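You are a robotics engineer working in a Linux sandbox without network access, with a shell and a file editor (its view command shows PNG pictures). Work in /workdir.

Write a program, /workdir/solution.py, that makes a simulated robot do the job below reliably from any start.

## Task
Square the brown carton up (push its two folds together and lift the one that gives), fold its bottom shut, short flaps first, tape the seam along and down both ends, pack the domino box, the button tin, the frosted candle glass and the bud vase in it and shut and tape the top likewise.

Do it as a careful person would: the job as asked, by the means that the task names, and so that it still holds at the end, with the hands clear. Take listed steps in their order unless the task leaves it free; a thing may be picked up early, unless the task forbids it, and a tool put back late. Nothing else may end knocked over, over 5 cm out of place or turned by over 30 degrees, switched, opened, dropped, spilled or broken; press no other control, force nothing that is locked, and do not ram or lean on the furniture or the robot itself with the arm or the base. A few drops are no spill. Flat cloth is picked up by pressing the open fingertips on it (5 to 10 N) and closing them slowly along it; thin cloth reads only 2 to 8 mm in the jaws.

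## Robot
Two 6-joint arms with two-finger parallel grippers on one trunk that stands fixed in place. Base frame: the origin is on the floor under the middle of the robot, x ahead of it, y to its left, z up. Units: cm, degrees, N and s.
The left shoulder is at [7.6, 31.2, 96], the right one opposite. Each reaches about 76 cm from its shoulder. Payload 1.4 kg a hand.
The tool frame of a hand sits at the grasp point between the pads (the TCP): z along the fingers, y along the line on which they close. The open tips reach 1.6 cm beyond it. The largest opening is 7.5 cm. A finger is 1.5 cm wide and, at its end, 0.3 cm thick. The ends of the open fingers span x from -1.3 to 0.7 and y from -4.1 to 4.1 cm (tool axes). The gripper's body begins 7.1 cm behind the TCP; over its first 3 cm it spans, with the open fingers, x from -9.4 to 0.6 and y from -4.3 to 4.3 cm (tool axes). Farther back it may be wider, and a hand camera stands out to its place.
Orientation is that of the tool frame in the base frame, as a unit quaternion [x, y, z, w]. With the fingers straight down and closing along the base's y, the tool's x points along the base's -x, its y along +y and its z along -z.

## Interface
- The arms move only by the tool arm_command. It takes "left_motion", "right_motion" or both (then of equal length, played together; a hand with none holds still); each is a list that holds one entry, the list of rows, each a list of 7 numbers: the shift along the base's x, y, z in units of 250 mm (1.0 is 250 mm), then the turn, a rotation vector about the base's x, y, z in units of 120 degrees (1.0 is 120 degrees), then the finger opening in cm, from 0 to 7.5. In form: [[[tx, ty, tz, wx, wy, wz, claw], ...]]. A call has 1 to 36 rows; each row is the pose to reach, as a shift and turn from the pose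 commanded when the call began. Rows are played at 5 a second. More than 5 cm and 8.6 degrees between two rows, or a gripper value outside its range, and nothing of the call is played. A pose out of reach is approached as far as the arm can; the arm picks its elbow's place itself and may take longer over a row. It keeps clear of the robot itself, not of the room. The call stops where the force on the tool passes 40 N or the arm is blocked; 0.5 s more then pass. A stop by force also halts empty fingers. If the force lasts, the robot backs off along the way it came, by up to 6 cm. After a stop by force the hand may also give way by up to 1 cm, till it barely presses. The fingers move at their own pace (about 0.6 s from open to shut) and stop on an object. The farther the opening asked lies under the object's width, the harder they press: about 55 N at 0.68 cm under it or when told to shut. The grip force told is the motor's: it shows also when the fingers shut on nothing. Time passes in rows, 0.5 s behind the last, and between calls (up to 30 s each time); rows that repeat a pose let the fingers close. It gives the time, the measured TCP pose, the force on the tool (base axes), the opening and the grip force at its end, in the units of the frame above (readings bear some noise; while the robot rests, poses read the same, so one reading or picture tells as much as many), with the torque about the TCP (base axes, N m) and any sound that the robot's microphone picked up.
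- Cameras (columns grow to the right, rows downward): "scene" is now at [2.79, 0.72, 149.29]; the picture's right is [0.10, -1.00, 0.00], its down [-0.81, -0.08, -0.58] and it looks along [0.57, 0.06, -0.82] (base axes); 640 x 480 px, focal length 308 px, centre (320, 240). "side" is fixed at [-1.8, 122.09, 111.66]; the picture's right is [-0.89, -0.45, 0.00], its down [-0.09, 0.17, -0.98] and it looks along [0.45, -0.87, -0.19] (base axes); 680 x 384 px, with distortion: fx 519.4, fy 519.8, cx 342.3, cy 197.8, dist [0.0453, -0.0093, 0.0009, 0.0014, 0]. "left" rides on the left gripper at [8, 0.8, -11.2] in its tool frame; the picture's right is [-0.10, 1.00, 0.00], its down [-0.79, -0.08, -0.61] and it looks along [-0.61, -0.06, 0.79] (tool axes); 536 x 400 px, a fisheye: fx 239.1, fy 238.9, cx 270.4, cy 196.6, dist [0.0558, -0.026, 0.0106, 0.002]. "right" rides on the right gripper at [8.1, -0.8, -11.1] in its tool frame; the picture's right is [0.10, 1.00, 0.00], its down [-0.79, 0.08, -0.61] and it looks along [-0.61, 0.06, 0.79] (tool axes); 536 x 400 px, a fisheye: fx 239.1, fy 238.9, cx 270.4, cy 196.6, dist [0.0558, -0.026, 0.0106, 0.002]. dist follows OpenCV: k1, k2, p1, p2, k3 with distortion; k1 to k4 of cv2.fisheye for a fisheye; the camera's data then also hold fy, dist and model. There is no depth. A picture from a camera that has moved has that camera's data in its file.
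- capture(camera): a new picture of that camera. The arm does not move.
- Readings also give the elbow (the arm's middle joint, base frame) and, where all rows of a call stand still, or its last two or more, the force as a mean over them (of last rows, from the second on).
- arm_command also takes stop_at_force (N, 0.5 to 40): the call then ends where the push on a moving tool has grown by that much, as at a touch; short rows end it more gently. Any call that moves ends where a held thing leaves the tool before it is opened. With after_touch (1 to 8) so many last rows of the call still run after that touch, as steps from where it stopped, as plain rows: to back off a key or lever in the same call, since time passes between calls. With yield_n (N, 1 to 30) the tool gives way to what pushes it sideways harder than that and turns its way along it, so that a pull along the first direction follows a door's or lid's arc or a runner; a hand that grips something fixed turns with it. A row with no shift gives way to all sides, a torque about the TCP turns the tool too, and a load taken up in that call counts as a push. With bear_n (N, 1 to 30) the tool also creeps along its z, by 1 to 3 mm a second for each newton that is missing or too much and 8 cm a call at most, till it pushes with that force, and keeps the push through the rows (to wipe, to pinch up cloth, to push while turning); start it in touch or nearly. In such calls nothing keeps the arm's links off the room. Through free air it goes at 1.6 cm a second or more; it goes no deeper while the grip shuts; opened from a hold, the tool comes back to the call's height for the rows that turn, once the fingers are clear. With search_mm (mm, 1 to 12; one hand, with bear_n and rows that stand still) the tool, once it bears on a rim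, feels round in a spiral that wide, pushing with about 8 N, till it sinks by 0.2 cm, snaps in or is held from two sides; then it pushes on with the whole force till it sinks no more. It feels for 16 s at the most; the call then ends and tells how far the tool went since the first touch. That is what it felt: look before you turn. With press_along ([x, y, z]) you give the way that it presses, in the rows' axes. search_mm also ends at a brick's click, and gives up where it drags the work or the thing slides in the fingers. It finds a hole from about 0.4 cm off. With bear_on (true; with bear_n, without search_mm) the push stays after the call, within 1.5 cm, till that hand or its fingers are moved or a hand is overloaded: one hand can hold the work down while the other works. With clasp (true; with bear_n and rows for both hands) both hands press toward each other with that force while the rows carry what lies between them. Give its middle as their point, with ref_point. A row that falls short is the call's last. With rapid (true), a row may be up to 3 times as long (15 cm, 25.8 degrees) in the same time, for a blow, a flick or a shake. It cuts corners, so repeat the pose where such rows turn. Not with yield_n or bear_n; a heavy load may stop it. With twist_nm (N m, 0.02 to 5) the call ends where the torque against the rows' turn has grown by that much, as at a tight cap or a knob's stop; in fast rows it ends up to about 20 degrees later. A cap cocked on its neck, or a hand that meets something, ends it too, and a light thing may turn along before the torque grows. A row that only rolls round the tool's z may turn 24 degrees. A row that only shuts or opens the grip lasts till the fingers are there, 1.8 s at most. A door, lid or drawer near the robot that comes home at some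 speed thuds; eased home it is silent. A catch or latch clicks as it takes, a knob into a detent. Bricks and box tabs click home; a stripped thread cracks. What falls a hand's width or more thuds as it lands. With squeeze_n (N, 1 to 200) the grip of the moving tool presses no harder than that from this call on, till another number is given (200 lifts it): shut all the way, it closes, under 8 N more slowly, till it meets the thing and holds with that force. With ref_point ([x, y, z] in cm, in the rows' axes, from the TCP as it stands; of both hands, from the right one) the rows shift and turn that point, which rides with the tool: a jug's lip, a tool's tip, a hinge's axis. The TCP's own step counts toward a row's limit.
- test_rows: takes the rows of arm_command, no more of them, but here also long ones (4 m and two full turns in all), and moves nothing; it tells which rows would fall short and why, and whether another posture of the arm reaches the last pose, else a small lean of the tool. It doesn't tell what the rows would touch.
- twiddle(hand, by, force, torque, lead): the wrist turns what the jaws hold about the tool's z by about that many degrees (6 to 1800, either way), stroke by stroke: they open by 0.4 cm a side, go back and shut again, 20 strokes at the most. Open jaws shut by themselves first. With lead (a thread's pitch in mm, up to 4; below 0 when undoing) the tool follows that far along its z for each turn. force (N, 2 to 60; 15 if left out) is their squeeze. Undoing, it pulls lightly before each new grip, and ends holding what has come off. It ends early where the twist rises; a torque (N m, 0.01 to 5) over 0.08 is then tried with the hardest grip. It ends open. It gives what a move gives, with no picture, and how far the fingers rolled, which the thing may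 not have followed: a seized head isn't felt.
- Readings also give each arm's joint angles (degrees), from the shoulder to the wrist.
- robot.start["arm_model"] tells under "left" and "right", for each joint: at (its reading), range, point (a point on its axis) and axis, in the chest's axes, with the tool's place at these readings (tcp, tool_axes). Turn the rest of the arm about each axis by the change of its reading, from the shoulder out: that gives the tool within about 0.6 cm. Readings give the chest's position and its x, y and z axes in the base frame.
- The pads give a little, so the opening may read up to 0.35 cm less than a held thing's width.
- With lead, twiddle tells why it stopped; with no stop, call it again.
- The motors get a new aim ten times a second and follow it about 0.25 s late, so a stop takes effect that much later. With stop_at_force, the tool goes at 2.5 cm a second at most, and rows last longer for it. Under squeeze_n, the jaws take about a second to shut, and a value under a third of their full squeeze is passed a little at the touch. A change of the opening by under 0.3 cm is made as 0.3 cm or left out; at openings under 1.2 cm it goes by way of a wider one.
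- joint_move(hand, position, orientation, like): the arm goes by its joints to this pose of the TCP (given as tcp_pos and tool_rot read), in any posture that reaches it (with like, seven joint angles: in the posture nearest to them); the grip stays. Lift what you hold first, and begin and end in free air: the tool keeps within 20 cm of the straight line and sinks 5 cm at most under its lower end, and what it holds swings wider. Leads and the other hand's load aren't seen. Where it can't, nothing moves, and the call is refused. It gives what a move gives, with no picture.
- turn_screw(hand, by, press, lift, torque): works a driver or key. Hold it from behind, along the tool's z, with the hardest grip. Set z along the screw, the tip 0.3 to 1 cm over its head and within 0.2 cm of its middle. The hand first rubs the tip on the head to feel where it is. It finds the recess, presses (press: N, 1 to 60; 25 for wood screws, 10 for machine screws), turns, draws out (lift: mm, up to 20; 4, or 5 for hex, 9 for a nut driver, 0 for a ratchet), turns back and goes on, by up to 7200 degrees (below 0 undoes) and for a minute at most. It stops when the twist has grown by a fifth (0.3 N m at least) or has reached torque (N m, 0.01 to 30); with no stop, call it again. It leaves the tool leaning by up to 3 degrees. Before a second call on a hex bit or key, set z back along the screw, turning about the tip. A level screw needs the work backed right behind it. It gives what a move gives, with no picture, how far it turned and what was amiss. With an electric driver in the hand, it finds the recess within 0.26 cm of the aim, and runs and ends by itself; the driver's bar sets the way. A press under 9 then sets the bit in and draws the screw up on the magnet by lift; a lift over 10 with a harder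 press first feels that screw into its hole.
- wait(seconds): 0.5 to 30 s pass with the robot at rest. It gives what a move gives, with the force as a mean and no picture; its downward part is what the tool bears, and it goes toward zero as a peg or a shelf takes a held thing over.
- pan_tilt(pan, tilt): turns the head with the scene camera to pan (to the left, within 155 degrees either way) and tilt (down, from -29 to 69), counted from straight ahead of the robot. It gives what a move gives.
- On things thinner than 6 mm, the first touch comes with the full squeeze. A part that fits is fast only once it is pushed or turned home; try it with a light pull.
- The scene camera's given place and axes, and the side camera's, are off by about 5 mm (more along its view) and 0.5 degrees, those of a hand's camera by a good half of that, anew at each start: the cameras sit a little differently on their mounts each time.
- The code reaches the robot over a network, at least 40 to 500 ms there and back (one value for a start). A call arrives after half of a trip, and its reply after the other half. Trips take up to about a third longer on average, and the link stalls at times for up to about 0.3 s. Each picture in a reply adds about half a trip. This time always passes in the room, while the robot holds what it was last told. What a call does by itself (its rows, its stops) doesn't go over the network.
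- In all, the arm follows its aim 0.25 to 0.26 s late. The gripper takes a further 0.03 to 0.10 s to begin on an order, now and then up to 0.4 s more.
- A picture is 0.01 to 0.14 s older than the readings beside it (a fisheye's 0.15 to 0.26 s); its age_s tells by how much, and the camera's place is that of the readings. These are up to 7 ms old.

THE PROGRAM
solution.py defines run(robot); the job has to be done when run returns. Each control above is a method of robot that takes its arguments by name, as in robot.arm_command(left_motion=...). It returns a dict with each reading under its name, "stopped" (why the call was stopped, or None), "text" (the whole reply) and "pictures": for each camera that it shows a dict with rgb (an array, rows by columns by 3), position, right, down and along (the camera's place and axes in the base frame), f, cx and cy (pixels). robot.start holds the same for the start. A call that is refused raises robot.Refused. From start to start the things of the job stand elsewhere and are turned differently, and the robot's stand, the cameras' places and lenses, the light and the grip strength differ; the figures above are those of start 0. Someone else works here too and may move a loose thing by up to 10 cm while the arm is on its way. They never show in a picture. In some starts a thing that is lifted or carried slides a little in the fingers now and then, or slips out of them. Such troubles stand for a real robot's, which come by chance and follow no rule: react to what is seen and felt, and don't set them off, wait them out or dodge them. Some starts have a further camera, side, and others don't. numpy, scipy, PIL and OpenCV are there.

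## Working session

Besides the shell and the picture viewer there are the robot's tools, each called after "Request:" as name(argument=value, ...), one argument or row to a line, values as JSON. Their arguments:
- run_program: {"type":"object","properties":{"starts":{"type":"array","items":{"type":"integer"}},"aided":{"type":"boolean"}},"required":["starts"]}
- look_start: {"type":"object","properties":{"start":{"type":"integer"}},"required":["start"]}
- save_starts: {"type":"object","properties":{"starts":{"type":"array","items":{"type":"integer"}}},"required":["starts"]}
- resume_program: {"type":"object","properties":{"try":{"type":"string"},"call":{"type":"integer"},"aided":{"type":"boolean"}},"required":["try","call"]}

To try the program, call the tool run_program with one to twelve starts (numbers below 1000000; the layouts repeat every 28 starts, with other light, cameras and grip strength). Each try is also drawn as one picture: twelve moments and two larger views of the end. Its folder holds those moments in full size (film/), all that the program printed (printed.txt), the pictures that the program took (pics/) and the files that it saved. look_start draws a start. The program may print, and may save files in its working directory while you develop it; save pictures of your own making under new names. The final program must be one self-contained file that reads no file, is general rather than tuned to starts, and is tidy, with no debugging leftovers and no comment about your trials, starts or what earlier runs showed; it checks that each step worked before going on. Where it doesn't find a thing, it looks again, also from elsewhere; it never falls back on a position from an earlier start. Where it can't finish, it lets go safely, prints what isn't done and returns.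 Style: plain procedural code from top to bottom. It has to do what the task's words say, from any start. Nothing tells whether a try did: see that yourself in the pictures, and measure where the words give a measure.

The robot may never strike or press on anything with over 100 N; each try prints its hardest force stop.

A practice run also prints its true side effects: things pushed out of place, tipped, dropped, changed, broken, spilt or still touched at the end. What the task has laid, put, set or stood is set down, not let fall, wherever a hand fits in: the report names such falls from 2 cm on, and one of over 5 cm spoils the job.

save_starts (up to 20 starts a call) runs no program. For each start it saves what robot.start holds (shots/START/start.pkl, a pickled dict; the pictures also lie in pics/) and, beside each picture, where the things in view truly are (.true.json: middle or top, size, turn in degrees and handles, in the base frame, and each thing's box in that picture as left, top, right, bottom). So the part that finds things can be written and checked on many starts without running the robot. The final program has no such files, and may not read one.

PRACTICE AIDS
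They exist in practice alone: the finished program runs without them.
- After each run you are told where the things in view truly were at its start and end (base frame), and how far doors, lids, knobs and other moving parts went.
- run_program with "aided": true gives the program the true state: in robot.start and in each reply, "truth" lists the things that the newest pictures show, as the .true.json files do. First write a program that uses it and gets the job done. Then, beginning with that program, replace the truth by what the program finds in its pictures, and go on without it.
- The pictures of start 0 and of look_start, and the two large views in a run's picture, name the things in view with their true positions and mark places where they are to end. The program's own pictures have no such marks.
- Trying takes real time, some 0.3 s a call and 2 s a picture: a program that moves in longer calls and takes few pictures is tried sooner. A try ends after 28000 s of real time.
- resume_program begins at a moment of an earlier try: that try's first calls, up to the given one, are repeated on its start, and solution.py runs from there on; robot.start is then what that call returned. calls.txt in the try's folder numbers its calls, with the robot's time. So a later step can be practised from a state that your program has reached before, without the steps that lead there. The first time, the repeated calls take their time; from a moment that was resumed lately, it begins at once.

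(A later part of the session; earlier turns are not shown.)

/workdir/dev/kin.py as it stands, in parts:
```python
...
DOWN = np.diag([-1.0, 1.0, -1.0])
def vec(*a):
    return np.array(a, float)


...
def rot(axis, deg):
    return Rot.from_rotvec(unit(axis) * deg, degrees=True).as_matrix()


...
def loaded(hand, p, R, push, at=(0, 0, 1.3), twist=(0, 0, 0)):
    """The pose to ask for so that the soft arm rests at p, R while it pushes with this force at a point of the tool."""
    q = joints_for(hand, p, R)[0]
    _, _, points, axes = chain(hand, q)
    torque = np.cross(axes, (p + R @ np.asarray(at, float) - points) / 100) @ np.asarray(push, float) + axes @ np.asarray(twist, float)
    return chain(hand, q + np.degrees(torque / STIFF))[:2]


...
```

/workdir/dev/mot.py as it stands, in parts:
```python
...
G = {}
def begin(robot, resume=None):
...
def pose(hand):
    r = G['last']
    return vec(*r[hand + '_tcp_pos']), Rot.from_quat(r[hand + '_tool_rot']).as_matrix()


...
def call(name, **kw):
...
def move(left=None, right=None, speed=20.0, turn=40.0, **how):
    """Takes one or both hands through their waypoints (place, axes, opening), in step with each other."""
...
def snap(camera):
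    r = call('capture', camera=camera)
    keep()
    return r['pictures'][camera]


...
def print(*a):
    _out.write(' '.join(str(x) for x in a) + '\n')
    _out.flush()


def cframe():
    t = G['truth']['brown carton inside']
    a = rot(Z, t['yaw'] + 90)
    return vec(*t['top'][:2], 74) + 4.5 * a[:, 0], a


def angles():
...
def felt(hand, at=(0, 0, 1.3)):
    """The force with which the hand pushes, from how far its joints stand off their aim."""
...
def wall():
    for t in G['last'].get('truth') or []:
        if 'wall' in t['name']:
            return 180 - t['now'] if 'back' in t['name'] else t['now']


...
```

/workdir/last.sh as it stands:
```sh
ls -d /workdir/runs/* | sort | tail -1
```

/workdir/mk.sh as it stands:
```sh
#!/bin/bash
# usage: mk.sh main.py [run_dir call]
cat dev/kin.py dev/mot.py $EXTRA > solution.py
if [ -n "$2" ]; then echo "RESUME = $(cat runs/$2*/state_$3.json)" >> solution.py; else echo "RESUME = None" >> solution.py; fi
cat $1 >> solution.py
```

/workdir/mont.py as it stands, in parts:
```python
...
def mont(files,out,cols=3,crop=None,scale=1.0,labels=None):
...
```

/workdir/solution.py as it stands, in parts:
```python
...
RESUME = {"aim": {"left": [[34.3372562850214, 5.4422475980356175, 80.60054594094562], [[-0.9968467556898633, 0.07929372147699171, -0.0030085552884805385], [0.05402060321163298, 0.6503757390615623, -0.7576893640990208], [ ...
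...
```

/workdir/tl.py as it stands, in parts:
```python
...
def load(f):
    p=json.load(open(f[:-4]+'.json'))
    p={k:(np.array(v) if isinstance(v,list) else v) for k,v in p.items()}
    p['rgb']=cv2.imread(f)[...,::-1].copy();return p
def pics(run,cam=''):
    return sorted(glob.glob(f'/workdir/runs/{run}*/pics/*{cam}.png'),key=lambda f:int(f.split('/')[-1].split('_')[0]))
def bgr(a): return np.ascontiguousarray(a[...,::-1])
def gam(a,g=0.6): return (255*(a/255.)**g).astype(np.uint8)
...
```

```bash
cd /workdir && cat dev/kin.py dev/mot.py dev/cam.py tl.py mont.py
```

```text
import numpy as np, cv2
from scipy.spatial.transform import Rotation as Rot

X, Y, Z = np.eye(3)
SIDE = {'left': 1.0, 'right': -1.0}
DOWN = np.diag([-1.0, 1.0, -1.0])


def vec(*a):
    return np.array(a, float)


def unit(v):
    return np.asarray(v, float) / np.linalg.norm(v)


def rot(axis, deg):
    return Rot.from_rotvec(unit(axis) * deg, degrees=True).as_matrix()


def rotvec(R):
    return Rot.from_matrix(R).as_rotvec(degrees=True)


def frame(z, x):
    """Tool axes with the fingers along z and the camera side as near to x as may be."""
    z = unit(z)
    x = unit(np.asarray(x, float) - z * np.dot(x, z))
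    return np.column_stack([x, np.cross(z, x), z])


LOW = vec(-148, -88, 2, -88, 2, -118)
HIGH = vec(173, 118, 175, 88, 178, 118)


def joints_for(hand, p, R):
    """The six joint angles of a pose, and the degrees left to the nearest joint's end (below 0: out of reach)."""
    s = SIDE[hand]
    w = p - 16.63 * R[:, 2] - 4.4 * R[:, 0] - vec(6, 30 * s, 96)
    pan = np.degrees(np.arctan2(w[1], w[0]))
    A = rot(Z, -pan) @ R
    pitch = np.arctan2(A[0, 2], A[2, 2]) % (2 * np.pi)
    lean = np.degrees(np.arcsin(np.clip(A[1, 2], -1, 1)))
    u, v = np.hypot(w[0], w[1]) - 2 - 7.4 * np.sin(pitch), w[2] - 7.4 * np.cos(pitch)
    c = (u * u + v * v - 26.4 ** 2 - 25.224 ** 2) / (2 * 26.4 * 25.224)
    bend = np.arccos(np.clip(c, -1, 1))
    q2 = np.degrees(np.arctan2(u, v) - np.arctan2(25.224 * np.sin(bend), 26.4 + 25.224 * np.cos(bend)))
    q4 = np.degrees(bend) + 13.76
    B = (rot(Y, np.degrees(pitch)) @ rot(X, -lean)).T @ A
    roll = np.degrees(np.arctan2(B[1, 0], B[0, 0]))
    q = vec(-s * pan, q2, q4, np.degrees(pitch) - q2 - q4, 90 + s * lean, -s * roll)
    room = min((q - LOW).min(), (HIGH - q).min(), np.degrees(bend) - 10 if c < 1 else -10 - 100 * (c - 1))
    return q, room


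def chain(hand, q):
    """The tool's place and axes at these joint angles, with each joint's axis and a point on it."""
    s = SIDE[hand]
    p, R = vec(6, 30 * s, 96), np.eye(3)
    links = [(vec(0, 0, 0), -s * Z, 0), (vec(2, 0, 0), Y, 0), (vec(0, 0, 26.4), Y, 90), (vec(24.5, 0, 6), Y, 90),
             (vec(0, 0, -7.4), s * X, 90), (vec(0, 0, 0), s * Z, 0)]
    points, axes = [], []
    for (shift, axis, zero), angle in zip(links, q):
        p = p + R @ shift
        points.append(p)
        axes.append(R @ axis)
        R = R @ rot(axis, angle - zero)
    return p + R @ vec(-4.4, 0, -16.63), R @ DOWN, np.array(points), np.array(axes)


STIFF = vec(80, 80, 80, 10, 10, 10)


def loaded(hand, p, R, push, at=(0, 0, 1.3), twist=(0, 0, 0)):
    """The pose to ask for so that the soft arm rests at p, R while it pushes with this force at a point of the tool."""
    q = joints_for(hand, p, R)[0]
    _, _, points, axes = chain(hand, q)
    torque = np.cross(axes, (p + R @ np.asarray(at, float) - points) / 100) @ np.asarray(push, float) + axes @ np.asarray(twist, float)
    return chain(hand, q + np.degrees(torque / STIFF))[:2]


def hand_balls(hand, p, R, opening=0.0):
    """Balls (x, y, z, radius) that fill the fingers, the hand, its camera and the forearm."""
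    balls = []
    for z, back, half in ((1.3, -0.7, 0.2), (0.2, -1.8, 0.35), (-1.2, -3.0, 0.55), (-2.8, -4.4, 0.75), (-4.4, -6.0, 0.95), (-6.0, -8.3, 1.15)):
        for x in np.linspace(0.6 - half, back, int(2 - back / 1.3)):
            balls += [(x, s * (opening / 2 + half), z, half) for s in (1, -1)]
    balls += [(x, y, -8.0, 0.95) for x in np.linspace(-8.6, -0.2, 6) for y in np.linspace(-3.5, 3.5, 5)]
    balls += [(-4.4, 0, z, 3.0) for z in (-11, -13, -15, -17.5)] + [(-8.2, 0, -9.6, 1.5)]
    balls += [(x, 0.6 * SIDE[hand], -11.8, 0.6) for x in (0, 1.5, 3, 4.5, 6)] + [(8.4, 0.8 * SIDE[hand], -11.8, 1.7)]
    balls = np.array(balls)
    balls[:, :3] = p + balls[:, :3] @ R.T
    _, _, points, axes = chain(hand, joints_for(hand, p, R)[0])
    arm = [(*(points[4] + SIDE[hand] * d * axes[4]), 4.0) for d in (6.0, 8.0)]
    arm += [(*(points[3] + f * (points[2] - points[3])), 4.0) for f in np.linspace(0, 1, 7)]
    return np.vstack([balls, arm])


def gap_to_box(balls, middle, axes, half):
    """The least distance from the balls to a box (below 0 inside it)."""
    d = np.abs((balls[:, :3] - middle) @ axes) - half
    return (np.linalg.norm(np.maximum(d, 0), axis=1) + np.minimum(d.max(1), 0) - balls[:, 3]).min()
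import json, pickle
G = {}


def begin(robot, resume=None):
    G['robot'] = robot
    G['last'] = robot.start
    G['aim'] = {h: list(pose(h)) + [min(7.5, max(0.0, robot.start[h + '_gripper_width']))] for h in SIDE}
    G['n'] = 0
    G['truth'] = {}
    if resume:
        G['aim'] = {h: [np.array(a[0]), np.array(a[1]), a[2]] for h, a in resume['aim'].items()}
        G['n'] = resume['n']
        G['mem'] = resume.get('mem', {})
    note(robot.start)


def note(r):
    for t in r.get('truth') or []:
        G['truth'][t['name']] = t


def pose(hand):
    r = G['last']
    return vec(*r[hand + '_tcp_pos']), Rot.from_quat(r[hand + '_tool_rot']).as_matrix()


def force(hand):
    return vec(*G['last'][hand + '_force'])


def call(name, **kw):
    G['n'] += 1
    r = getattr(G['robot'], name)(**kw)
    note(r)
    if 'left_tcp_pos' in r:
        G['last'] = r
    return r


def keep():
    with open('rec.pkl', 'ab') as f:
        pickle.dump({'n': G['n'], 'aim': G['aim'], 'r': {k: v for k, v in G['last'].items() if k != 'pictures'}, 'truth': G['truth']}, f)
    with open('state_%d.json' % G['n'], 'w') as f:
        json.dump({'aim': {h: [a[0].tolist(), a[1].tolist(), a[2]] for h, a in G['aim'].items()}, 'n': G['n'], 'mem': G.get('mem', {})}, f)


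def show(tag='', hands=SIDE):
    r = G['last']
    s = '#%d %s t=%.1f' % (G['n'], tag, r['time'])
    for h in hands:
        p, R = pose(h)
        s += ' | %s p%s e%s r%s F%s g%.2f/%.0f' % (h[0].upper(), p.round(1), (p - G['aim'][h][0]).round(1), rotvec(R @ G['aim'][h][1].T).round(0), force(h).round(0), r[h + '_gripper_width'], r[h + '_gripper_force'])
    extra = [l for l in r['text'].split('\n') if not l.startswith(('left_', 'right_', 'time', 'chest', 'head', 'left joints', 'right joints', 'stop'))]
    print(s, (r['stopped'] or '')[:90], extra or '')


def move(left=None, right=None, speed=20.0, turn=40.0, **how):
    """Takes one or both hands through their waypoints (place, axes, opening), in step with each other."""
    ways = {h: (w if isinstance(w, list) else [w]) for h, w in (('left', left), ('right', right)) if w is not None}
    tracks = {h: [] for h in ways}
    at = {h: list(G['aim'][h]) for h in ways}
    for k in range(max(len(w) for w in ways.values())):
        to = {}
        for h, w in ways.items():
            point = list(w[min(k, len(w) - 1)]) + [None, None]
            to[h] = [at[h][i] if point[i] is None else point[i] for i in range(3)]
            to[h][0] = np.asarray(to[h][0], float)
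        spin = {h: rotvec(to[h][1] @ at[h][1].T) for h in ways}
        n = max(max(np.linalg.norm(to[h][0] - at[h][0]) * 5 / speed, np.linalg.norm(spin[h]) * 5 / turn, 1) for h in ways)
        n = int(np.ceil(n - 1e-6))
        for h in ways:
            for f in np.arange(1, n + 1) / n:
                tracks[h].append([at[h][0] + f * (to[h][0] - at[h][0]), Rot.from_rotvec(f * spin[h], degrees=True).as_matrix() @ at[h][1], to[h][2]])
        at = to
    count = len(next(iter(tracks.values())))
    for h in ways:
        room = min(joints_for(h, p, R)[1] for p, R, g in tracks[h])
        if room < 0:
            print('OUT OF REACH', h, room, [joints_for(h, p, R)[0].round(0) for p, R, g in tracks[h] if joints_for(h, p, R)[1] == room][0])
    for first in range(0, count, 36):
        rows = {}
        for h in ways:
            p0, R0, _ = G['aim'][h]
            rows[h + '_motion'] = [[[*map(float, (p - p0) / 25), *map(float, rotvec(R @ R0.T) / 120), float(g)] for p, R, g in tracks[h][first:first + 36]]]
        r = call('arm_command', **rows, **how)
        for h in ways:
            G['aim'][h] = list(tracks[h][first:first + 36][-1])
            if r['stopped']:
                G['aim'][h][:2] = pose(h)
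        keep()
        show(hands=ways)
        if r['stopped']:
            break
    return r


def snap(camera):
    r = call('capture', camera=camera)
    keep()
    return r['pictures'][camera]


def tell(*names):
    for n in sorted(G['truth']):
        t = G['truth'][n]
        if any(k in n for k in names):
            print('   ', n.replace('brown carton', 'C'), *[('%s=%s' % (k[0], t[k])) for k in ('centre', 'top', 'yaw', 'tilt', 'now', 'axis') if k in t])


np.set_printoptions(suppress=True, linewidth=200)
_out = open('log.txt', 'w')


def print(*a):
    _out.write(' '.join(str(x) for x in a) + '\n')
    _out.flush()


def cframe():
    t = G['truth']['brown carton inside']
    a = rot(Z, t['yaw'] + 90)
    return vec(*t['top'][:2], 74) + 4.5 * a[:, 0], a


def angles():
    T = {t['name']: t for t in G['last'].get('truth') or []}
    f = lambda n: '%.0f' % T['brown carton ' + n]['now'] if 'brown carton ' + n in T else '-'
    w = [('%.1f' % (T[n]['now'] if 'back' not in n else 180 - T[n]['now'])) for n in T if 'wall' in n][:1]
    c = T.get('brown carton')
    i = T.get('brown carton inside')
    print('      wall', *w, 'bot FBLR', *[f(s + ' bottom flap') for s in ('front', 'back', 'left', 'right')], 'top', *[f(s + ' top flap') for s in ('front', 'back', 'left', 'right')],
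          'C', *([c['centre'], c['yaw'], c['tilt']] if c else []), 'I', *([i['top'], i['yaw']] if i else []))


def felt(hand, at=(0, 0, 1.3)):
    """The force with which the hand pushes, from how far its joints stand off their aim."""
    p, R = pose(hand)
    q = joints_for(hand, p, R)[0]
    _, _, points, axes = chain(hand, q)
    torque = STIFF * np.radians(joints_for(hand, *G['aim'][hand][:2])[0] - q)
    J = np.cross(axes, (p + R @ np.asarray(at, float) - points) / 100)
    w = vec(1, 1, 1, 4, 6, 6)
    F = np.linalg.lstsq(J * w[:, None], torque * w, rcond=None)[0]
    G['resid'] = torque - J @ F
    return F


def wall():
    for t in G['last'].get('truth') or []:
        if 'wall' in t['name']:
            return 180 - t['now'] if 'back' in t['name'] else t['now']


def true_things(skip=()):
    out = {}
    for n, t in G['truth'].items():
        if 'size' in t and 'carton' not in n and n not in skip:
            out[n] = (vec(*t['centre']), rot(Z, t['yaw']), vec(*t['size']) / 2)
    return out


def check(hand, p, R, g=0.0, skip=()):
    b = hand_balls(hand, p, R, g)
    gaps = {n: gap_to_box(b, *box) for n, box in true_things(skip).items()}
    n = min(gaps, key=gaps.get)
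    room = joints_for(hand, p, R)[1]
    if gaps[n] < 1 or room < 3:
        print('CHECK', hand, n, round(gaps[n], 1), 'room', round(room))


def project(pic, pts):
    """Pixels at which a picture shows these points."""
    d = np.asarray(pts, float) - pic['position']
    x, y, z = d @ np.asarray(pic['right']), d @ np.asarray(pic['down']), d @ np.asarray(pic['along'])
    if pic.get('model') == 'fisheye':
        r = np.hypot(x, y) + 1e-9
        a = np.arctan2(r, z)
        k = pic['dist']
        s = a * (1 + k[0] * a ** 2 + k[1] * a ** 4 + k[2] * a ** 6 + k[3] * a ** 8) / r
    else:
        s = 1 / np.maximum(z, 1e-3)
    return np.stack([pic['cx'] + pic['f'] * x * s, pic['cy'] + pic.get('fy', pic['f']) * y * s], -1)


def rays(pic, px):
    px = np.asarray(px, float)
    x, y = (px[..., 0] - pic['cx']) / pic['f'], (px[..., 1] - pic['cy']) / pic.get('fy', pic['f'])
    z = np.ones_like(x)
    if pic.get('model') == 'fisheye':
        r = np.hypot(x, y) + 1e-9
        a, k = r.copy(), pic['dist']
        for _ in range(8):
            a = r / (1 + k[0] * a ** 2 + k[1] * a ** 4 + k[2] * a ** 6 + k[3] * a ** 8)
        x, y, z = x * np.sin(a) / r, y * np.sin(a) / r, np.cos(a)
    d = x[..., None] * pic['right'] + y[..., None] * pic['down'] + z[..., None] * pic['along']
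    return d / np.linalg.norm(d, axis=-1, keepdims=True)


def on_level(pic, px, z):
    d = rays(pic, px)
    return pic['position'] + d * ((z - pic['position'][2]) / d[..., 2])[..., None]


def plane_view(pic, origin, u, v, us, vs, image=None):
    """The picture laid on a plane: columns run along u, rows along v."""
    pts = np.asarray(origin, float) + us[None, :, None] * np.asarray(u, float) + vs[:, None, None] * np.asarray(v, float)
    px = project(pic, pts).astype(np.float32)
    return cv2.remap(pic['rgb'] if image is None else image, px[..., 0], px[..., 1], cv2.INTER_LINEAR)
import json,glob,cv2,numpy as np,pickle
exec(open('/workdir/dev/kin.py').read());exec(open('/workdir/dev/cam.py').read())
from mont import mont
np.set_printoptions(suppress=True,linewidth=200,precision=2)
def load(f):
    p=json.load(open(f[:-4]+'.json'))
    p={k:(np.array(v) if isinstance(v,list) else v) for k,v in p.items()}
    p['rgb']=cv2.imread(f)[...,::-1].copy();return p
def pics(run,cam=''):
    return sorted(glob.glob(f'/workdir/runs/{run}*/pics/*{cam}.png'),key=lambda f:int(f.split('/')[-1].split('_')[0]))
def bgr(a): return np.ascontiguousarray(a[...,::-1])
def gam(a,g=0.6): return (255*(a/255.)**g).astype(np.uint8)
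def pin(p,target,fov=30,n=400,up=Z):
    a=unit(np.asarray(target,float)-p['position']);u=unit(np.cross(a,up));v=np.cross(a,u)
    s=np.linspace(-1,1,n)*np.tan(np.radians(fov/2))
    return plane_view(p,p['position']+a,u,v,s,s)
def rec(run):
    f=open(glob.glob(f'/workdir/runs/{run}*/rec.pkl')[0],'rb');o=[]
    while 1:
        try:o.append(pickle.load(f))
        except EOFError: return o
def trace(run,a=0,b=999,names=('left wall',)):
    for e in rec(run):
        if a<=e['n']<=b:
            r=e['r'];T=e['truth'];c=T.get('brown carton',{})
            print(e['n'],r['time'],'L',r['left_tcp_pos'],r['left_force'],'R',r['right_tcp_pos'],r['right_force'],[T.get('brown carton '+n,{}).get('now') for n in names],c.get('centre'),c.get('yaw'),c.get('tilt'))
import sys,cv2,numpy as np
def mont(files,out,cols=3,crop=None,scale=1.0,labels=None):
    ims=[]
    for i,f in enumerate(files):
        im=cv2.imread(f) if isinstance(f,str) else f
        if crop: im=im[crop[1]:crop[3],crop[0]:crop[2]]
        if scale!=1: im=cv2.resize(im,None,fx=scale,fy=scale,interpolation=cv2.INTER_CUBIC if scale>1 else cv2.INTER_AREA)
        im=im.copy()
        lab=labels[i] if labels else (f[-28:] if isinstance(f,str) else str(i))
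        cv2.putText(im,lab,(3,14),0,0.45,(0,255,255),1)
        ims.append(im)
    h=max(i.shape[0] for i in ims);w=max(i.shape[1] for i in ims)
    rows=(len(ims)+cols-1)//cols
    M=np.zeros((rows*h,cols*w,3),np.uint8)
    for k,im in enumerate(ims):
        r,c=divmod(k,cols);M[r*h:r*h+im.shape[0],c*w:c*w+im.shape[1]]=im
    cv2.imwrite(out,M)
```

```bash
cd /workdir && cat dev/e2.py dev/e3.py dev/e4.py; tail -20 runs/014_start3/log.txt; tail -5 runs/014_start3/calls.txt; ls runs/014_start3 runs/014_start3/film
```

```text
def run(robot):
    begin(robot)
    snap('scene')
    c, A = cframe()
    W = lambda x, y, z: c + A @ vec(x, y, z)
    move(left=(W(2, 12.6, 20), A @ DOWN, 0))
    move(left=(W(2, 12.6, 4), A @ DOWN, 0))
    move(left=(W(2, 12.6, 0.7), A @ DOWN, 0), speed=3)
    move(left=(W(0, 5, 1.0), A @ DOWN, 0), speed=5)
    move(left=(W(0, 7, 3), A @ DOWN, 0), right=(W(0, -33, 16), A @ DOWN, 0))
    for lean_l, lean_r, up_r in ((28, 28, 0), (28, 28, 0.25), (28, 28, 0.5), (28, 28, 0.7), (15, 15, 0), (28, 10, 0)):
        print('VARIANT', lean_l, lean_r, up_r)
        c, A = cframe()
        RL = A @ rot(X, -lean_l) @ DOWN
        RR = A @ rot(X, lean_r) @ DOWN
        TL = lambda y, z: W(0, y, z) - 1.5 * RL[:, 2]
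        TR = lambda y, z: W(0, y, z) - 1.5 * RR[:, 2]
        check('left', TL(12.2, 0), RL); check('right', TR(-27.2, 0), RR)
        move(left=(TL(12.2, 2.5), RL, 0), right=(TR(-27.2, 2.5), RR, 0))
        move(left=(TL(12.2, -1), RL, 0), right=(TR(-27.2, -1), RR, 0), speed=3)
        zl, zr = pose('left')[0][2], pose('right')[0][2]
        h = -0.3 + up_r
        for k in range(4):
            if up_r == 0: break
            move(right=(TR(-27.2, h), RR, 0), speed=3)
            err = zr + up_r - pose('right')[0][2]
            if abs(err) < 0.08: break
            h += err + 0.15 * np.sign(err)
        move(left=(TL(10, -0.8), RL, 0), right=(TR(-25, h), RR, 0), speed=3)
        pl, pr = pose('left')[0], pose('right')[0]
        print('heights', (pl[2] - zl).round(2), (pr[2] - zr).round(2), zl, zr)
        pl[2] = zl
        for F, lift in ((6, 0), (13, 0), (20, 0), (25, 0), (25, 1.5), (25, 3)):
            r = move(left=(*loaded('left', pl, RL, A @ vec(0, -F, -3)), 0), right=(*loaded('right', pr + lift * Z, RR, A @ vec(0, F, 0)), 0), speed=8)
            if r['stopped'] or wall() > 5: break
        angles()
        print('heights', (pose('left')[0][2] - zl).round(2), (pose('right')[0][2] - zr).round(2), felt('left').round(0), felt('right').round(0))
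        if wall() > 5: break
        move(left=(pl, RL, 0), right=(pr, RR, 0))
        move(left=(pl + 2 * Y, RL, 0), right=(pr - 2 * Y, RR, 0))
    snap('scene')
def run(robot):
    begin(robot)
    RL = frame(vec(0.3, -1, 0.25), -Z)
    move(left=(vec(38, 12, 100), RL, 7.5))
    for yaw, g in ((0, 7.5), (90, 7.5), (90, 0), (-80, 0), (0, 0)):
        move(right=(vec(40, -14, 88), rot(Z, yaw) @ DOWN, g))
        call('wait', seconds=0.5)
        snap('left')
    move(left=(vec(38, 20, 95), DOWN, 7.5))
    move(right=(vec(35, -5, 104), frame(vec(0, 1, 0), -X), 7.5)); snap('scene')
    move(right=(vec(35, -5, 104), frame(vec(0, 1, 0), -Z), 7.5)); snap('scene')
def run(robot):
    begin(robot, RESUME)
    snap('scene')
    c, A = cframe()
    W = lambda x, y, z: c + A @ vec(x, y, z)
    RL = A @ rot(X, -28) @ DOWN
    RR = A @ rot(X, 28) @ DOWN
    pl, pr = pose('left')[0], pose('right')[0]
    arc = lambda a, r=15: W(0, -11 - r * np.cos(np.radians(a)), r * np.sin(np.radians(a)))
    off = pr - arc(wall())
    def go(pairs):
        move(left=[(*loaded('left', pl, RL, -F * A[:, 1] - 2 * Z), 0) for a, F in pairs], right=[(*loaded('right', arc(a) + off, RR, F * unit(W(0, 11, 0) - arc(a))), 0) for a, F in pairs], speed=8)
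    go(((20, 12), (30, 8), (40, 6)))
    for top, hold in ((40, 0), (60, 0), (80, 0), (80, 0), (80, 10), (80, 30)):
        a0 = wall()
        go([(a, 5) for a in np.linspace(a0, top, 4)])
        w0 = wall()
        if hold: call('wait', seconds=hold)
        w1 = wall(); f = felt('right').round(1)
        go([(a, 1) for a in np.linspace(top, 8 + top / 5, 5)])
        w2 = wall()
        call('wait', seconds=3)
        print(top, hold, w0, w1, f, '->', w2, wall())
        c, A = cframe()
    go([(a, 5) for a in np.linspace(wall(), 80, 4)])
    angles()
    move(right=(*loaded('right', arc(85) + off, RR, vec(0, 3, -8)), 0), speed=8); angles()
    move(left=(pl + vec(0, 2, 1), RL, 0), speed=4); angles()
    move(left=[(pl + vec(0, 4, 15), RL, 0), (pl + vec(0, 20, 20), RL, 0)], speed=10); angles()
    keep(); snap('scene'); snap('side')
#24  t=40.5 | L p[34.1 13.  75.9] e[-0.1  2.1 -0.7] r[5. 0. 1.] F[-2.  6.  3.] g0.00/37 | R p[ 33.6 -11.6  90.8] e[-0.1 -0.6  0.3] r[ 0. -0. -0.] F[ 0. -3.  4.] g0.00/32  
#25  t=44.0 | L p[34.1 13.  75.9] e[ 0.1  0.7 -0. ] r[ 1. -0.  1.] F[-1.  2.  1.] g0.00/37 | R p[ 33.7 -23.2  82.5] e[ 0.2 -0.3  0.6] r[-1. -0. -0.] F[-1. -2.  2.] g0.00/33  
80 0 83.2 83.2 [ 0.2  2.8 -3.4] -> 27.4 27.2
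#27  t=50.4 | L p[34.1 13.  75.9] e[-0.2  2.1 -0.7] r[5. 0. 1.] F[-3.  6.  2.] g0.00/38 | R p[ 33.7 -11.7  90.8] e[-0.2 -0.8  0.3] r[-0.  0.  0.] F[-0. -4.  2.] g0.00/33  
#28  t=53.8 | L p[34.1 13.  75.9] e[0.1 0.7 0. ] r[ 1. -0.  1.] F[-0.  4.  3.] g0.00/37 | R p[ 34.  -23.2  82.4] e[ 0.2 -0.4  0.6] r[-1. -1. -0.] F[-0. -2.  3.] g0.00/33  
80 0 83.0 83.0 [ 0.4  3.5 -3.9] -> 27.1 26.9
#30  t=60.3 | L p[34.1 13.  75.9] e[-0.2  2.1 -0.7] r[5. 0. 1.] F[1. 7. 2.] g0.00/38 | R p[ 33.9 -11.6  90.8] e[-0.1 -0.7  0.4] r[-0. -0. -0.] F[ 0. -3.  2.] g0.00/33  
#32  t=74.4 | L p[34.  13.  75.9] e[0.  0.6 0. ] r[ 1. -0.  0.] F[-2.  1.  0.] g0.00/37 | R p[ 34.1 -23.2  82.5] e[ 0.2 -0.4  0.6] r[-1. -1. -1.] F[-1. -3.  4.] g0.00/32  
80 10 83.5 84.1 [ 0.3  3.  -3.7] -> 27.5 26.9
#34  t=80.8 | L p[34.  13.  75.9] e[-0.3  2.  -0.7] r[5. 1. 1.] F[-1.  5.  2.] g0.00/37 | R p[ 34.  -11.6  90.8] e[ 0.  -0.4  0.4] r[ 0. -0.  0.] F[-0. -3.  4.] g0.00/34  
#36  t=114.9 | L p[34.  13.  75.9] e[-0.   0.6 -0. ] r[1. 0. 1.] F[0. 2. 2.] g0.00/37 | R p[ 34.1 -23.2  82.6] e[ 0.2 -0.1  0.8] r[-1. -0. -1.] F[-0. -1.  4.] g0.00/33  
80 30 84.0 84.9 [ 0.2  2.  -2.7] -> 28.2 28.0
#38  t=121.3 | L p[34.  12.9 75.9] e[-0.3  2.  -0.7] r[5. 1. 1.] F[-4.  6.  2.] g0.00/38 | R p[ 34.  -11.9  90.8] e[-0.  -0.7  0.3] r[ 0. -0.  0.] F[-1. -3.  3.] g0.00/33  
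      wall 83.0 bot FBLR - 0 0 -0 top 0 0 0 - C [33.5, 1.6, 74.3] -90.0 1 I [29.1, 1.5, 82.0] -90.0
#39  t=122.1 | R p[ 34.  -10.9  90.8] e[0.3 0.3 1.9] r[ 3. -1. -0.] F[-3. -4.  7.] g0.00/33  
      wall 86.5 bot FBLR - 0 0 -0 top 0 0 1 - C [33.5, 1.6, 74.3] -90.0 1 I [29.1, 1.5, 82.0] -90.0
#40  t=123.7 | L p[34.1 14.2 76.5] e[ 0.  -0.2 -0.7] r[0. 1. 0.] F[ 3. -1. -2.] g0.00/38  
      wall 85.9 bot FBLR - 0 0 -0 top 0 0 1 - C [33.5, 1.6, 74.2] -90.0 0 I [29.1, 1.6, 81.8] -90.0
#41  t=127.7 | L p[34.3 32.2 96.1] e[ 0.2 -0.2 -0. ] r[ 0. -1.  1.] F[-4. -2. -1.] g0.00/37  
      wall 86.0 bot FBLR 0 0 - -0 top 0 0 - - C [33.5, 1.6, 74.2] -90.0 0 I [29.1, 1.6, 81.8] -90.0
39 122.1 s arm_command
40 123.7 s arm_command
41 127.7 s arm_command
42 127.8 s capture
43 128.0 s capture
runs/014_start3:
calls.txt
film
film.png
log.txt
pics
printed.txt
rec.pkl
solution.py
state_16.json
state_17.json
state_18.json
state_19.json
state_21.json
state_22.json
state_24.json
state_25.json
state_27.json
state_28.json
state_30.json
state_32.json
state_34.json
state_36.json
state_38.json
state_39.json
state_40.json
state_41.json
state_42.json
state_43.json

runs/014_start3/film:
00_18s.png
01_19s.png
02_31s.png
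03_37s.png
04_44s.png
05_50s.png
06_71s.png
07_78s.png
08_111s.png
09_118s.png
10_128s.png
11_128s.png
```

View /workdir/start0/pics/000_scene.png

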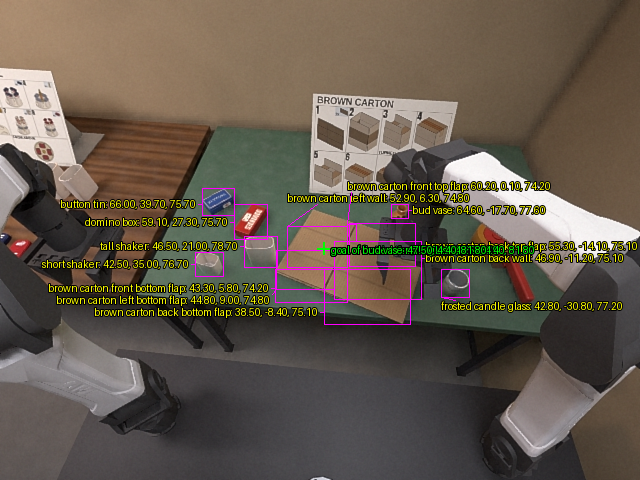

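View /workdir/runs/014_start3/film.png

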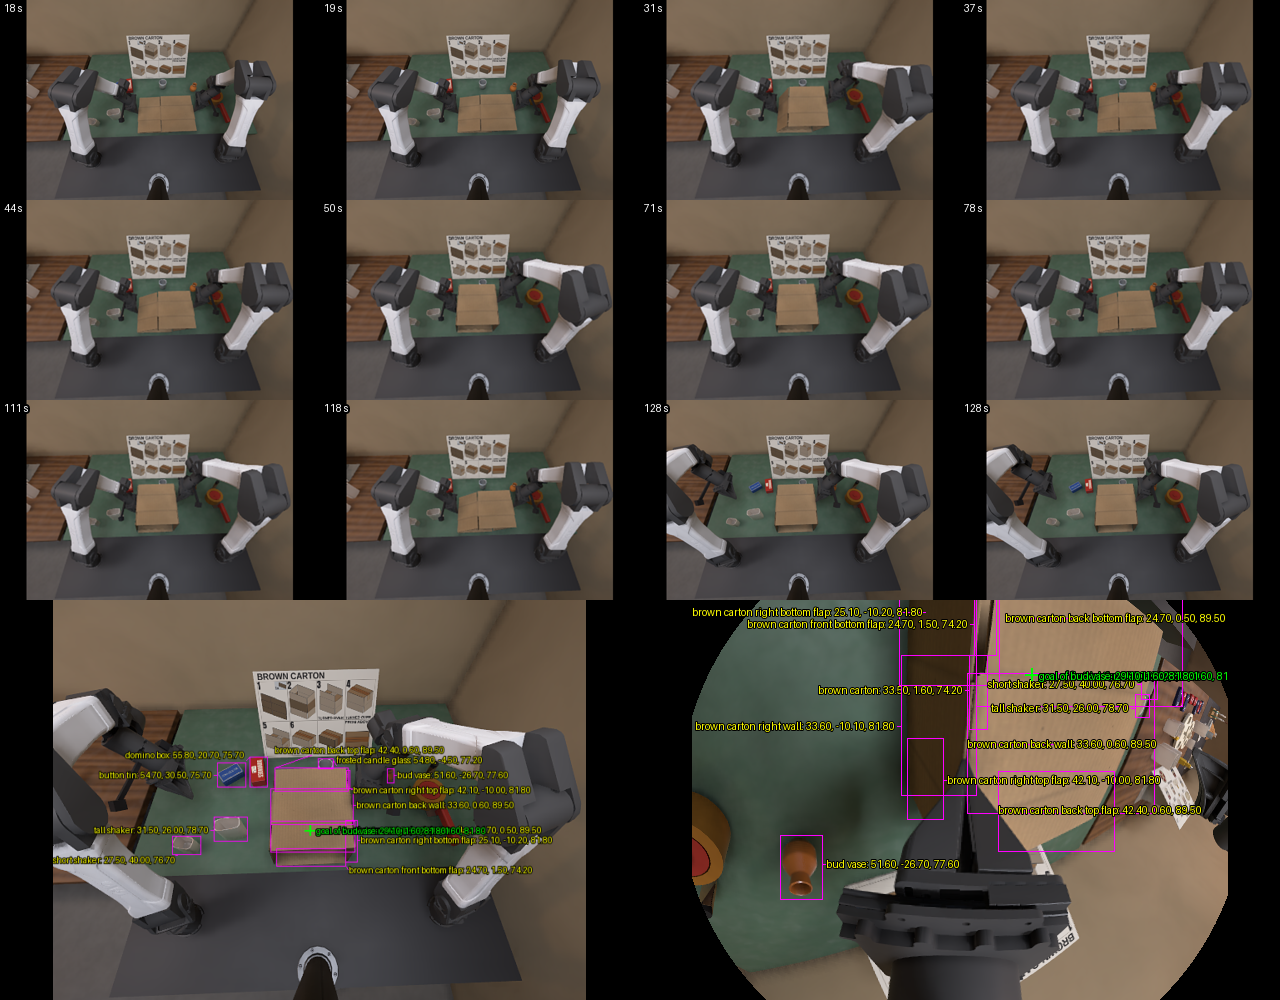

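```bash
cd /workdir && cat > dev/e5.py <<'EOF'
def run(robot):
    begin(robot, RESUME)
    c, A = cframe()
    c = vec(33.5, 1.6, 74)
    W = lambda x, y, z: c + A @ vec(x, y, z)
    RL = A @ rot(X, -28) @ DOWN
    RR = A @ rot(X, 28) @ DOWN
    pr = pose('right')[0]
    arc = lambda a, r=15: W(0, -11 - r * np.cos(np.radians(a)), r * np.sin(np.radians(a)))
    off = pr - arc(86)
    pl = vec(34.1, 13.2, 76.3)
    move(left=[(pl + vec(0, 4, 15), RL, 0), (pl + vec(0, 2, 1), RL, 0)], speed=12)
    move(left=(pl, RL, 0), right=(*loaded('right', pr, RR, vec(0, 3.5, -2)), 0), speed=4); angles()
    move(left=(*loaded('left', pl - 9 * Y, RL, -7 * Y), 0), right=(*loaded('right', pr - 9 * Y, RR, vec(0, 3.5, -2)), 0), speed=4); angles()
    t = G['truth']['brown carton']; c = vec(*t['centre'][:2], 74); A = rot(Z, t['yaw'] + 90)
    move(right=(*loaded('right', arc(86) + off, RR, vec(0, 3, -8)), 0), speed=4); angles()
    p = pose('left')[0]
    move(left=(p + vec(0, 2, 1), RL, 0), speed=4)
    move(left=[(p + vec(0, 4, 15), RL, 0), (p + vec(0, 28, 22), RL, 0)], speed=15); angles()
    snap('scene')
    def go(angs, F):
        move(right=[(*loaded('right', arc(a) + off, RR, F(a)), 0) for a in angs], speed=8)
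    for top in (105, 120, 135, 150, 165):
        go(np.linspace(wall(), top, 6), lambda a: vec(0, 3 if a < 100 else 1.5, -6))
        w0 = wall(); f = felt('right').round(1)
        go(np.linspace(top, top - 75, 8), lambda a: vec(0, 0.5, -1))
        w2 = wall()
        call('wait', seconds=2)
        print(top, w0, f, '->', w2, wall()); angles()
        t = G['truth']['brown carton']; c = vec(*t['centre'][:2], 74); A = rot(Z, t['yaw'] + 90)
    move(right=(pose('right')[0] + vec(0, -5, 5), RR, 0)); angles()
    snap('scene')
EOF
./mk.sh dev/e5.py 014 43
```

```text
(no output)
```

Request:
resume_program(
  try="014_start3",
  call=43,
  aided=true,
)

```text
start 3: the program ran to its end; ended at 199 s after 24 calls; force stops 0; side effects: none; picture: runs/015_start3/film.png
truly, at the start (base frame, cm): brown carton middle [34.5, 5.5, 74.2], turned -90.0 degrees; domino box middle [55.8, 20.7, 75.7], turned -171.0 degrees; brown carton inside top [30.0, 5.5, 81.8], turned -90.0 degrees; button tin middle [54.7, 30.5, 75.7], turned 125.0 degrees; frosted candle glass middle [54.8, -4.5, 77.2], turned -79.0 degrees; bud vase middle [51.6, -26.7, 77.6], turned -38.0 degrees; tall shaker middle [31.5, 26.0, 78.7], turned -81.0 degrees; red tape gun middle [39.9, -40.8, 76.9], turned 6.0 degrees; brown carton left wall middle [34.5, 9.0, 74.8], turned to 2.0 degrees (shut 90.0, open 0.0); short shaker middle [27.5, 40.0, 76.7], turned -101.0 degrees; brown carton left bottom flap middle [26.0, 9.0, 74.8], turned to 0.0 degrees (shut 90.0, open 0.0); brown carton left top flap middle [43.0, 9.0, 74.8], turned to 0.0 degrees (shut 90.0, open 0.0); brown carton front bottom flap middle [25.6, 5.5, 74.2], turned to 0.0 degrees (shut 90.0, open 0.0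); brown carton front top flap middle [43.4, 5.5, 74.2], turned to 0.0 degrees (shut 90.0, open 0.0); brown carton right bottom flap middle [26.0, -13.0, 74.4], turned to -0.0 degrees (shut 90.0, open 0.0); brown carton right wall middle [34.5, -13.0, 74.4], turned to 2.0 degrees (shut 90.0, open 0.0)
truly, at the end (base frame, cm): brown carton middle [33.8, -5.7, 74.2], turned -90.0 degrees; domino box middle [55.8, 20.7, 75.7], turned -171.0 degrees; brown carton inside top [29.3, -5.7, 81.8], turned -90.0 degrees; button tin middle [54.7, 30.5, 75.7], turned 125.0 degrees; frosted candle glass middle [54.8, -4.5, 77.2], turned -79.0 degrees; bud vase middle [51.6, -26.7, 77.6], turned -38.0 degrees; brown carton back wall middle [33.8, -19.7, 79.8], turned to 159.4 degrees (shut 90.0, open 0.0); brown carton back top flap middle [42.7, -19.7, 79.8], turned to 0.0 degrees (shut 90.0, open 0.0); brown carton back bottom flap middle [25.0, -19.8, 79.8], turned to 0.0 degrees (shut 90.0, open 0.0); brown carton right wall middle [33.9, -23.8, 76.8], turned to 20.6 degrees (shut 90.0, open 0.0); brown carton right top flap middle [42.4, -23.7, 76.8], turned to 0.0 degrees (shut 90.0, open 0.0); brown carton right bottom flap middle [25.4, -23.8, 76.8], turned to -0.0 degrees (shut 90.0, open 0.0); tall shaker middle [31.5, 26.0, 78.7], turned -81.0 degrees; red tape gun middle [39.9, -40.8, 76.9], turned 6.0 degrees; short shaker middle [27.5, 40.0, 76.7], turned -101.0 degrees; brown carton left wall middle [33.8, -1.6, 77.2], turned to 20.6 degrees (shut 90.0, open 0.0)
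truly, parts that move: brown carton left wall turns from 90 (shut) to 0 (open) degrees: 2 at the start, 2 to 104.9 on the way, 20.6 at the end; brown carton left bottom flap turns from 90 (shut) to 0 (open) degrees: 0 at the start, 0 to 0 on the way, 0 at the end; brown carton left top flap turns from 90 (shut) to 0 (open) degrees: 0 at the start, 0 to 1.9 on the way, 0.7 at the end; brown carton front bottom flap turns from 90 (shut) to 0 (open) degrees: 0 at the start, 0 to 0 on the way, 0 at the end; brown carton front top flap turns from 90 (shut) to 0 (open) degrees: 0 at the start, 0 to 0.2 on the way, 0.2 at the end; brown carton right bottom flap turns from 90 (shut) to 0 (open) degrees: -0 at the start, -0 to -0 on the way, -0 at the end; brown carton right wall turns from 90 (shut) to 0 (open) degrees: 2 at the start, 2 to 104.9 on the way, 20.6 at the end; brown carton back wall turns from 90 (shut) to 0 (open) degrees: 168.4 at the start, 75.1 to 168.4 on the way, 159.4 at the end
```

```bash
cd /workdir && grep -v '^#' $(bash last.sh)/log.txt | cut -c1-200
```

```text
      wall 84.9 bot FBLR - 0 0 -0 top 0 0 1 - C [33.5, 2.2, 74.2] -90.0 0 I [29.0, 2.1, 81.8] -90.0
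      wall 93.2 bot FBLR 0 0 0 -0 top 0 0 2 - C [34.1, -8.3, 74.2] -92.0 0 I [29.6, -8.1, 81.8] -92.0
      wall 90.4 bot FBLR 0 0 0 -0 top 0 0 2 - C [34.1, -8.3, 74.2] -92.0 0 I [29.6, -8.1, 81.8] -92.0
      wall 90.3 bot FBLR 0 0 - -0 top 0 0 - - C [34.1, -8.3, 74.2] -92.0 0 I [29.6, -8.1, 81.8] -92.0
105 104.9 [ 0.   1.8 -6.4] -> 32.1 31.9
      wall 31.9 bot FBLR 0 0 - -0 top - 0 - 0 C [34.0, -7.6, 74.2] -91.0 0 I [29.6, -7.6, 81.8] -91.0
120 30.5 [ 0.5  1.1 -2.8] -> 30.5 30.5
      wall 30.5 bot FBLR 0 0 - -0 top - 0 - 0 C [33.8, -6.3, 74.2] -90.0 0 I [29.4, -6.4, 81.8] -90.0
135 29.8 [ 0.5  1.1 -2.5] -> 29.80000000000001 29.80000000000001
      wall 29.8 bot FBLR 0 0 - -0 top - 0 - 0 C [33.8, -6.3, 74.2] -90.0 0 I [29.4, -6.3, 81.8] -90.0
150 28.5 [ 0.6  3.  -4.9] -> 28.5 28.5
      wall 28.5 bot FBLR 0 0 - -0 top - 0 - 0 C [33.8, -6.3, 74.2] -90.0 0 I [29.4, -6.3, 81.8] -90.0
165 14.6 [ 0.3  2.7 -5. ] -> 20.599999999999994 20.599999999999994
      wall 20.6 bot FBLR 0 0 - -0 top - 0 1 0 C [33.8, -5.7, 74.2] -90.0 0 I [29.3, -5.7, 81.8] -90.0
      wall 20.6 bot FBLR - 0 - -0 top - 0 - 0 C [33.8, -5.7, 74.2] -90.0 0 I [29.3, -5.7, 81.8] -90.0
```

```bash
cd /workdir
ls -t v | head -30; python3 -c "
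import json
t=json.load(open('shots/3/pics/000_scene.true.json'))
for e in (t if isinstance(t,list) else t.get('things',t)): print(e)
" | cut -c1-330; ls runs/005*/pics runs/004*/pics | head -60
```

```text
a.png
b.png
m1.png
m0.png
{'name': 'brown carton', 'centre': [34.5, 5.5, 74.2], 'size': [22.0, 10.1, 0.4], 'yaw': -90.0, 'tilt': 0, 'foot_top_z': [74.0, 74.3]}
{'name': 'domino box', 'centre': [55.8, 20.7, 75.7], 'size': [11.0, 5.0, 3.4], 'yaw': -171.0, 'tilt': 0, 'foot_top_z': [74.0, 77.4], 'box': [236, 188, 257, 224]}
{'name': 'brown carton inside', 'top': [30.0, 5.5, 81.8], 'size': [20.8, 13.8], 'yaw': -90.0}
{'name': 'button tin', 'centre': [54.7, 30.5, 75.7], 'size': [8.5, 5.2, 3.4], 'yaw': 125.0, 'tilt': 0, 'foot_top_z': [74.0, 77.4], 'box': [203, 201, 231, 224]}
{'name': 'frosted candle glass', 'centre': [54.8, -4.5, 77.2], 'size': [5.4, 5.3, 6.4], 'yaw': -79.0, 'tilt': 0, 'foot_top_z': [74.0, 80.4], 'box': [318, 190, 336, 215]}
{'name': 'bud vase', 'centre': [51.6, -26.7, 77.6], 'size': [4.8, 4.7, 7.2], 'yaw': -38.0, 'tilt': 0, 'foot_top_z': [74.0, 81.2], 'box': [391, 198, 409, 221]}
{'name': 'tall shaker', 'centre': [31.5, 26.0, 78.7], 'size': [7.6, 3.9, 9.5], 'yaw': -81.0, 'tilt': 0, 'foot_top_z': [74.0, 83.5], 'box': [193, 260, 233, 289]}
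{'name': 'red tape gun', 'centre': [39.9, -40.8, 76.9], 'size': [30.7, 12.5, 5.8], 'yaw': 6.0, 'tilt': 0, 'foot_top_z': [74.0, 79.8], 'handles': [[30.7, -43.5, 76.9]], 'box': [428, 193, 491, 296]}
{'name': 'brown carton left wall', 'centre': [34.5, 9.0, 74.8], 'moves': 'turns', 'axis': [-1.0, 0.0, 0.0], 'pivot': [34.5, 1.5, 74.9], 'now': 2.0, 'shut_open': [90.0, 0.0], 'box': [254, 252, 309, 286]}
{'name': 'short shaker', 'centre': [27.5, 40.0, 76.7], 'size': [6.0, 3.9, 5.5], 'yaw': -101.0, 'tilt': 0, 'foot_top_z': [74.0, 79.5], 'box': [143, 283, 177, 305]}
{'name': 'brown carton left bottom flap', 'centre': [26.0, 9.0, 74.8], 'handles': [[23.0, 6.6, 74.9]], 'moves': 'turns', 'axis': [0.0, -1.0, 0.03], 'pivot': [29.8, 9.0, 74.8], 'now': 0.0, 'shut_open': [90.0, 0.0], 'box': [253, 283, 308, 314]}
{'name': 'brown carton left top flap', 'centre': [43.0, 9.0, 74.8], 'handles': [[46.0, 9.0, 74.8]], 'moves': 'turns', 'axis': [0.0, 1.0, -0.03], 'pivot': [39.2, 9.0, 74.8], 'now': 0.0, 'shut_open': [90.0, 0.0], 'box': [258, 230, 308, 255]}
{'name': 'brown carton front bottom flap', 'centre': [25.6, 5.5, 74.2], 'handles': [[22.6, 9.1, 74.2]], 'moves': 'turns', 'axis': [0.0, 1.0, 0.0], 'pivot': [29.4, 5.5, 74.2], 'now': 0.0, 'shut_open': [90.0, 0.0], 'box': [253, 286, 335, 316]}
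{'name': 'brown carton front top flap', 'centre': [43.4, 5.5, 74.2], 'handles': [[46.4, 5.5, 74.2]], 'moves': 'turns', 'axis': [0.0, -1.0, 0.0], 'pivot': [39.6, 5.5, 74.2], 'now': 0.0, 'shut_open': [90.0, 0.0], 'box': [260, 230, 310, 251]}
{'name': 'brown carton right bottom flap', 'centre': [26.0, -13.0, 74.4], 'handles': [[23.0, -10.6, 74.4]], 'moves': 'turns', 'axis': [0.0, 1.0, -0.03], 'pivot': [29.8, -13.0, 74.4], 'now': -0.0, 'shut_open': [90.0, 0.0]}
{'name': 'brown carton right wall', 'centre': [34.5, -13.0, 74.4], 'moves': 'turns', 'axis': [-1.0, 0.0, 0.0], 'pivot': [34.5, -5.5, 74.3], 'now': 2.0, 'shut_open': [90.0, 0.0]}
runs/004_start3/pics:
000_left.json
000_left.png
000_right.json
000_right.png
000_scene.json
000_scene.png
000_side.json
000_side.png

runs/005_start3/pics:
000_left.json
000_left.png
000_right.json
000_right.png
000_scene.json
000_scene.png
000_side.json
000_side.png
003_right.json
003_right.png
007_right.json
007_right.png
010_right.json
010_right.png
014_right.json
014_right.png
017_right.json
017_right.png
021_right.json
021_right.png
024_right.json
024_right.png
028_right.json
028_right.png
031_right.json
031_right.png
035_right.json
035_right.png
039_left.json
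039_left.png
041_left.json
041_left.png
```

```bash
cd /workdir && python3 -c "
from tl import *
fs=pics('005','right')
mont([bgr(gam(load(f)['rgb'],0.7)) for f in fs[1:10]],'v/a.png',3,labels=[f[-14:] for f in fs[1:10]])
"
```

```text
(no output)
```

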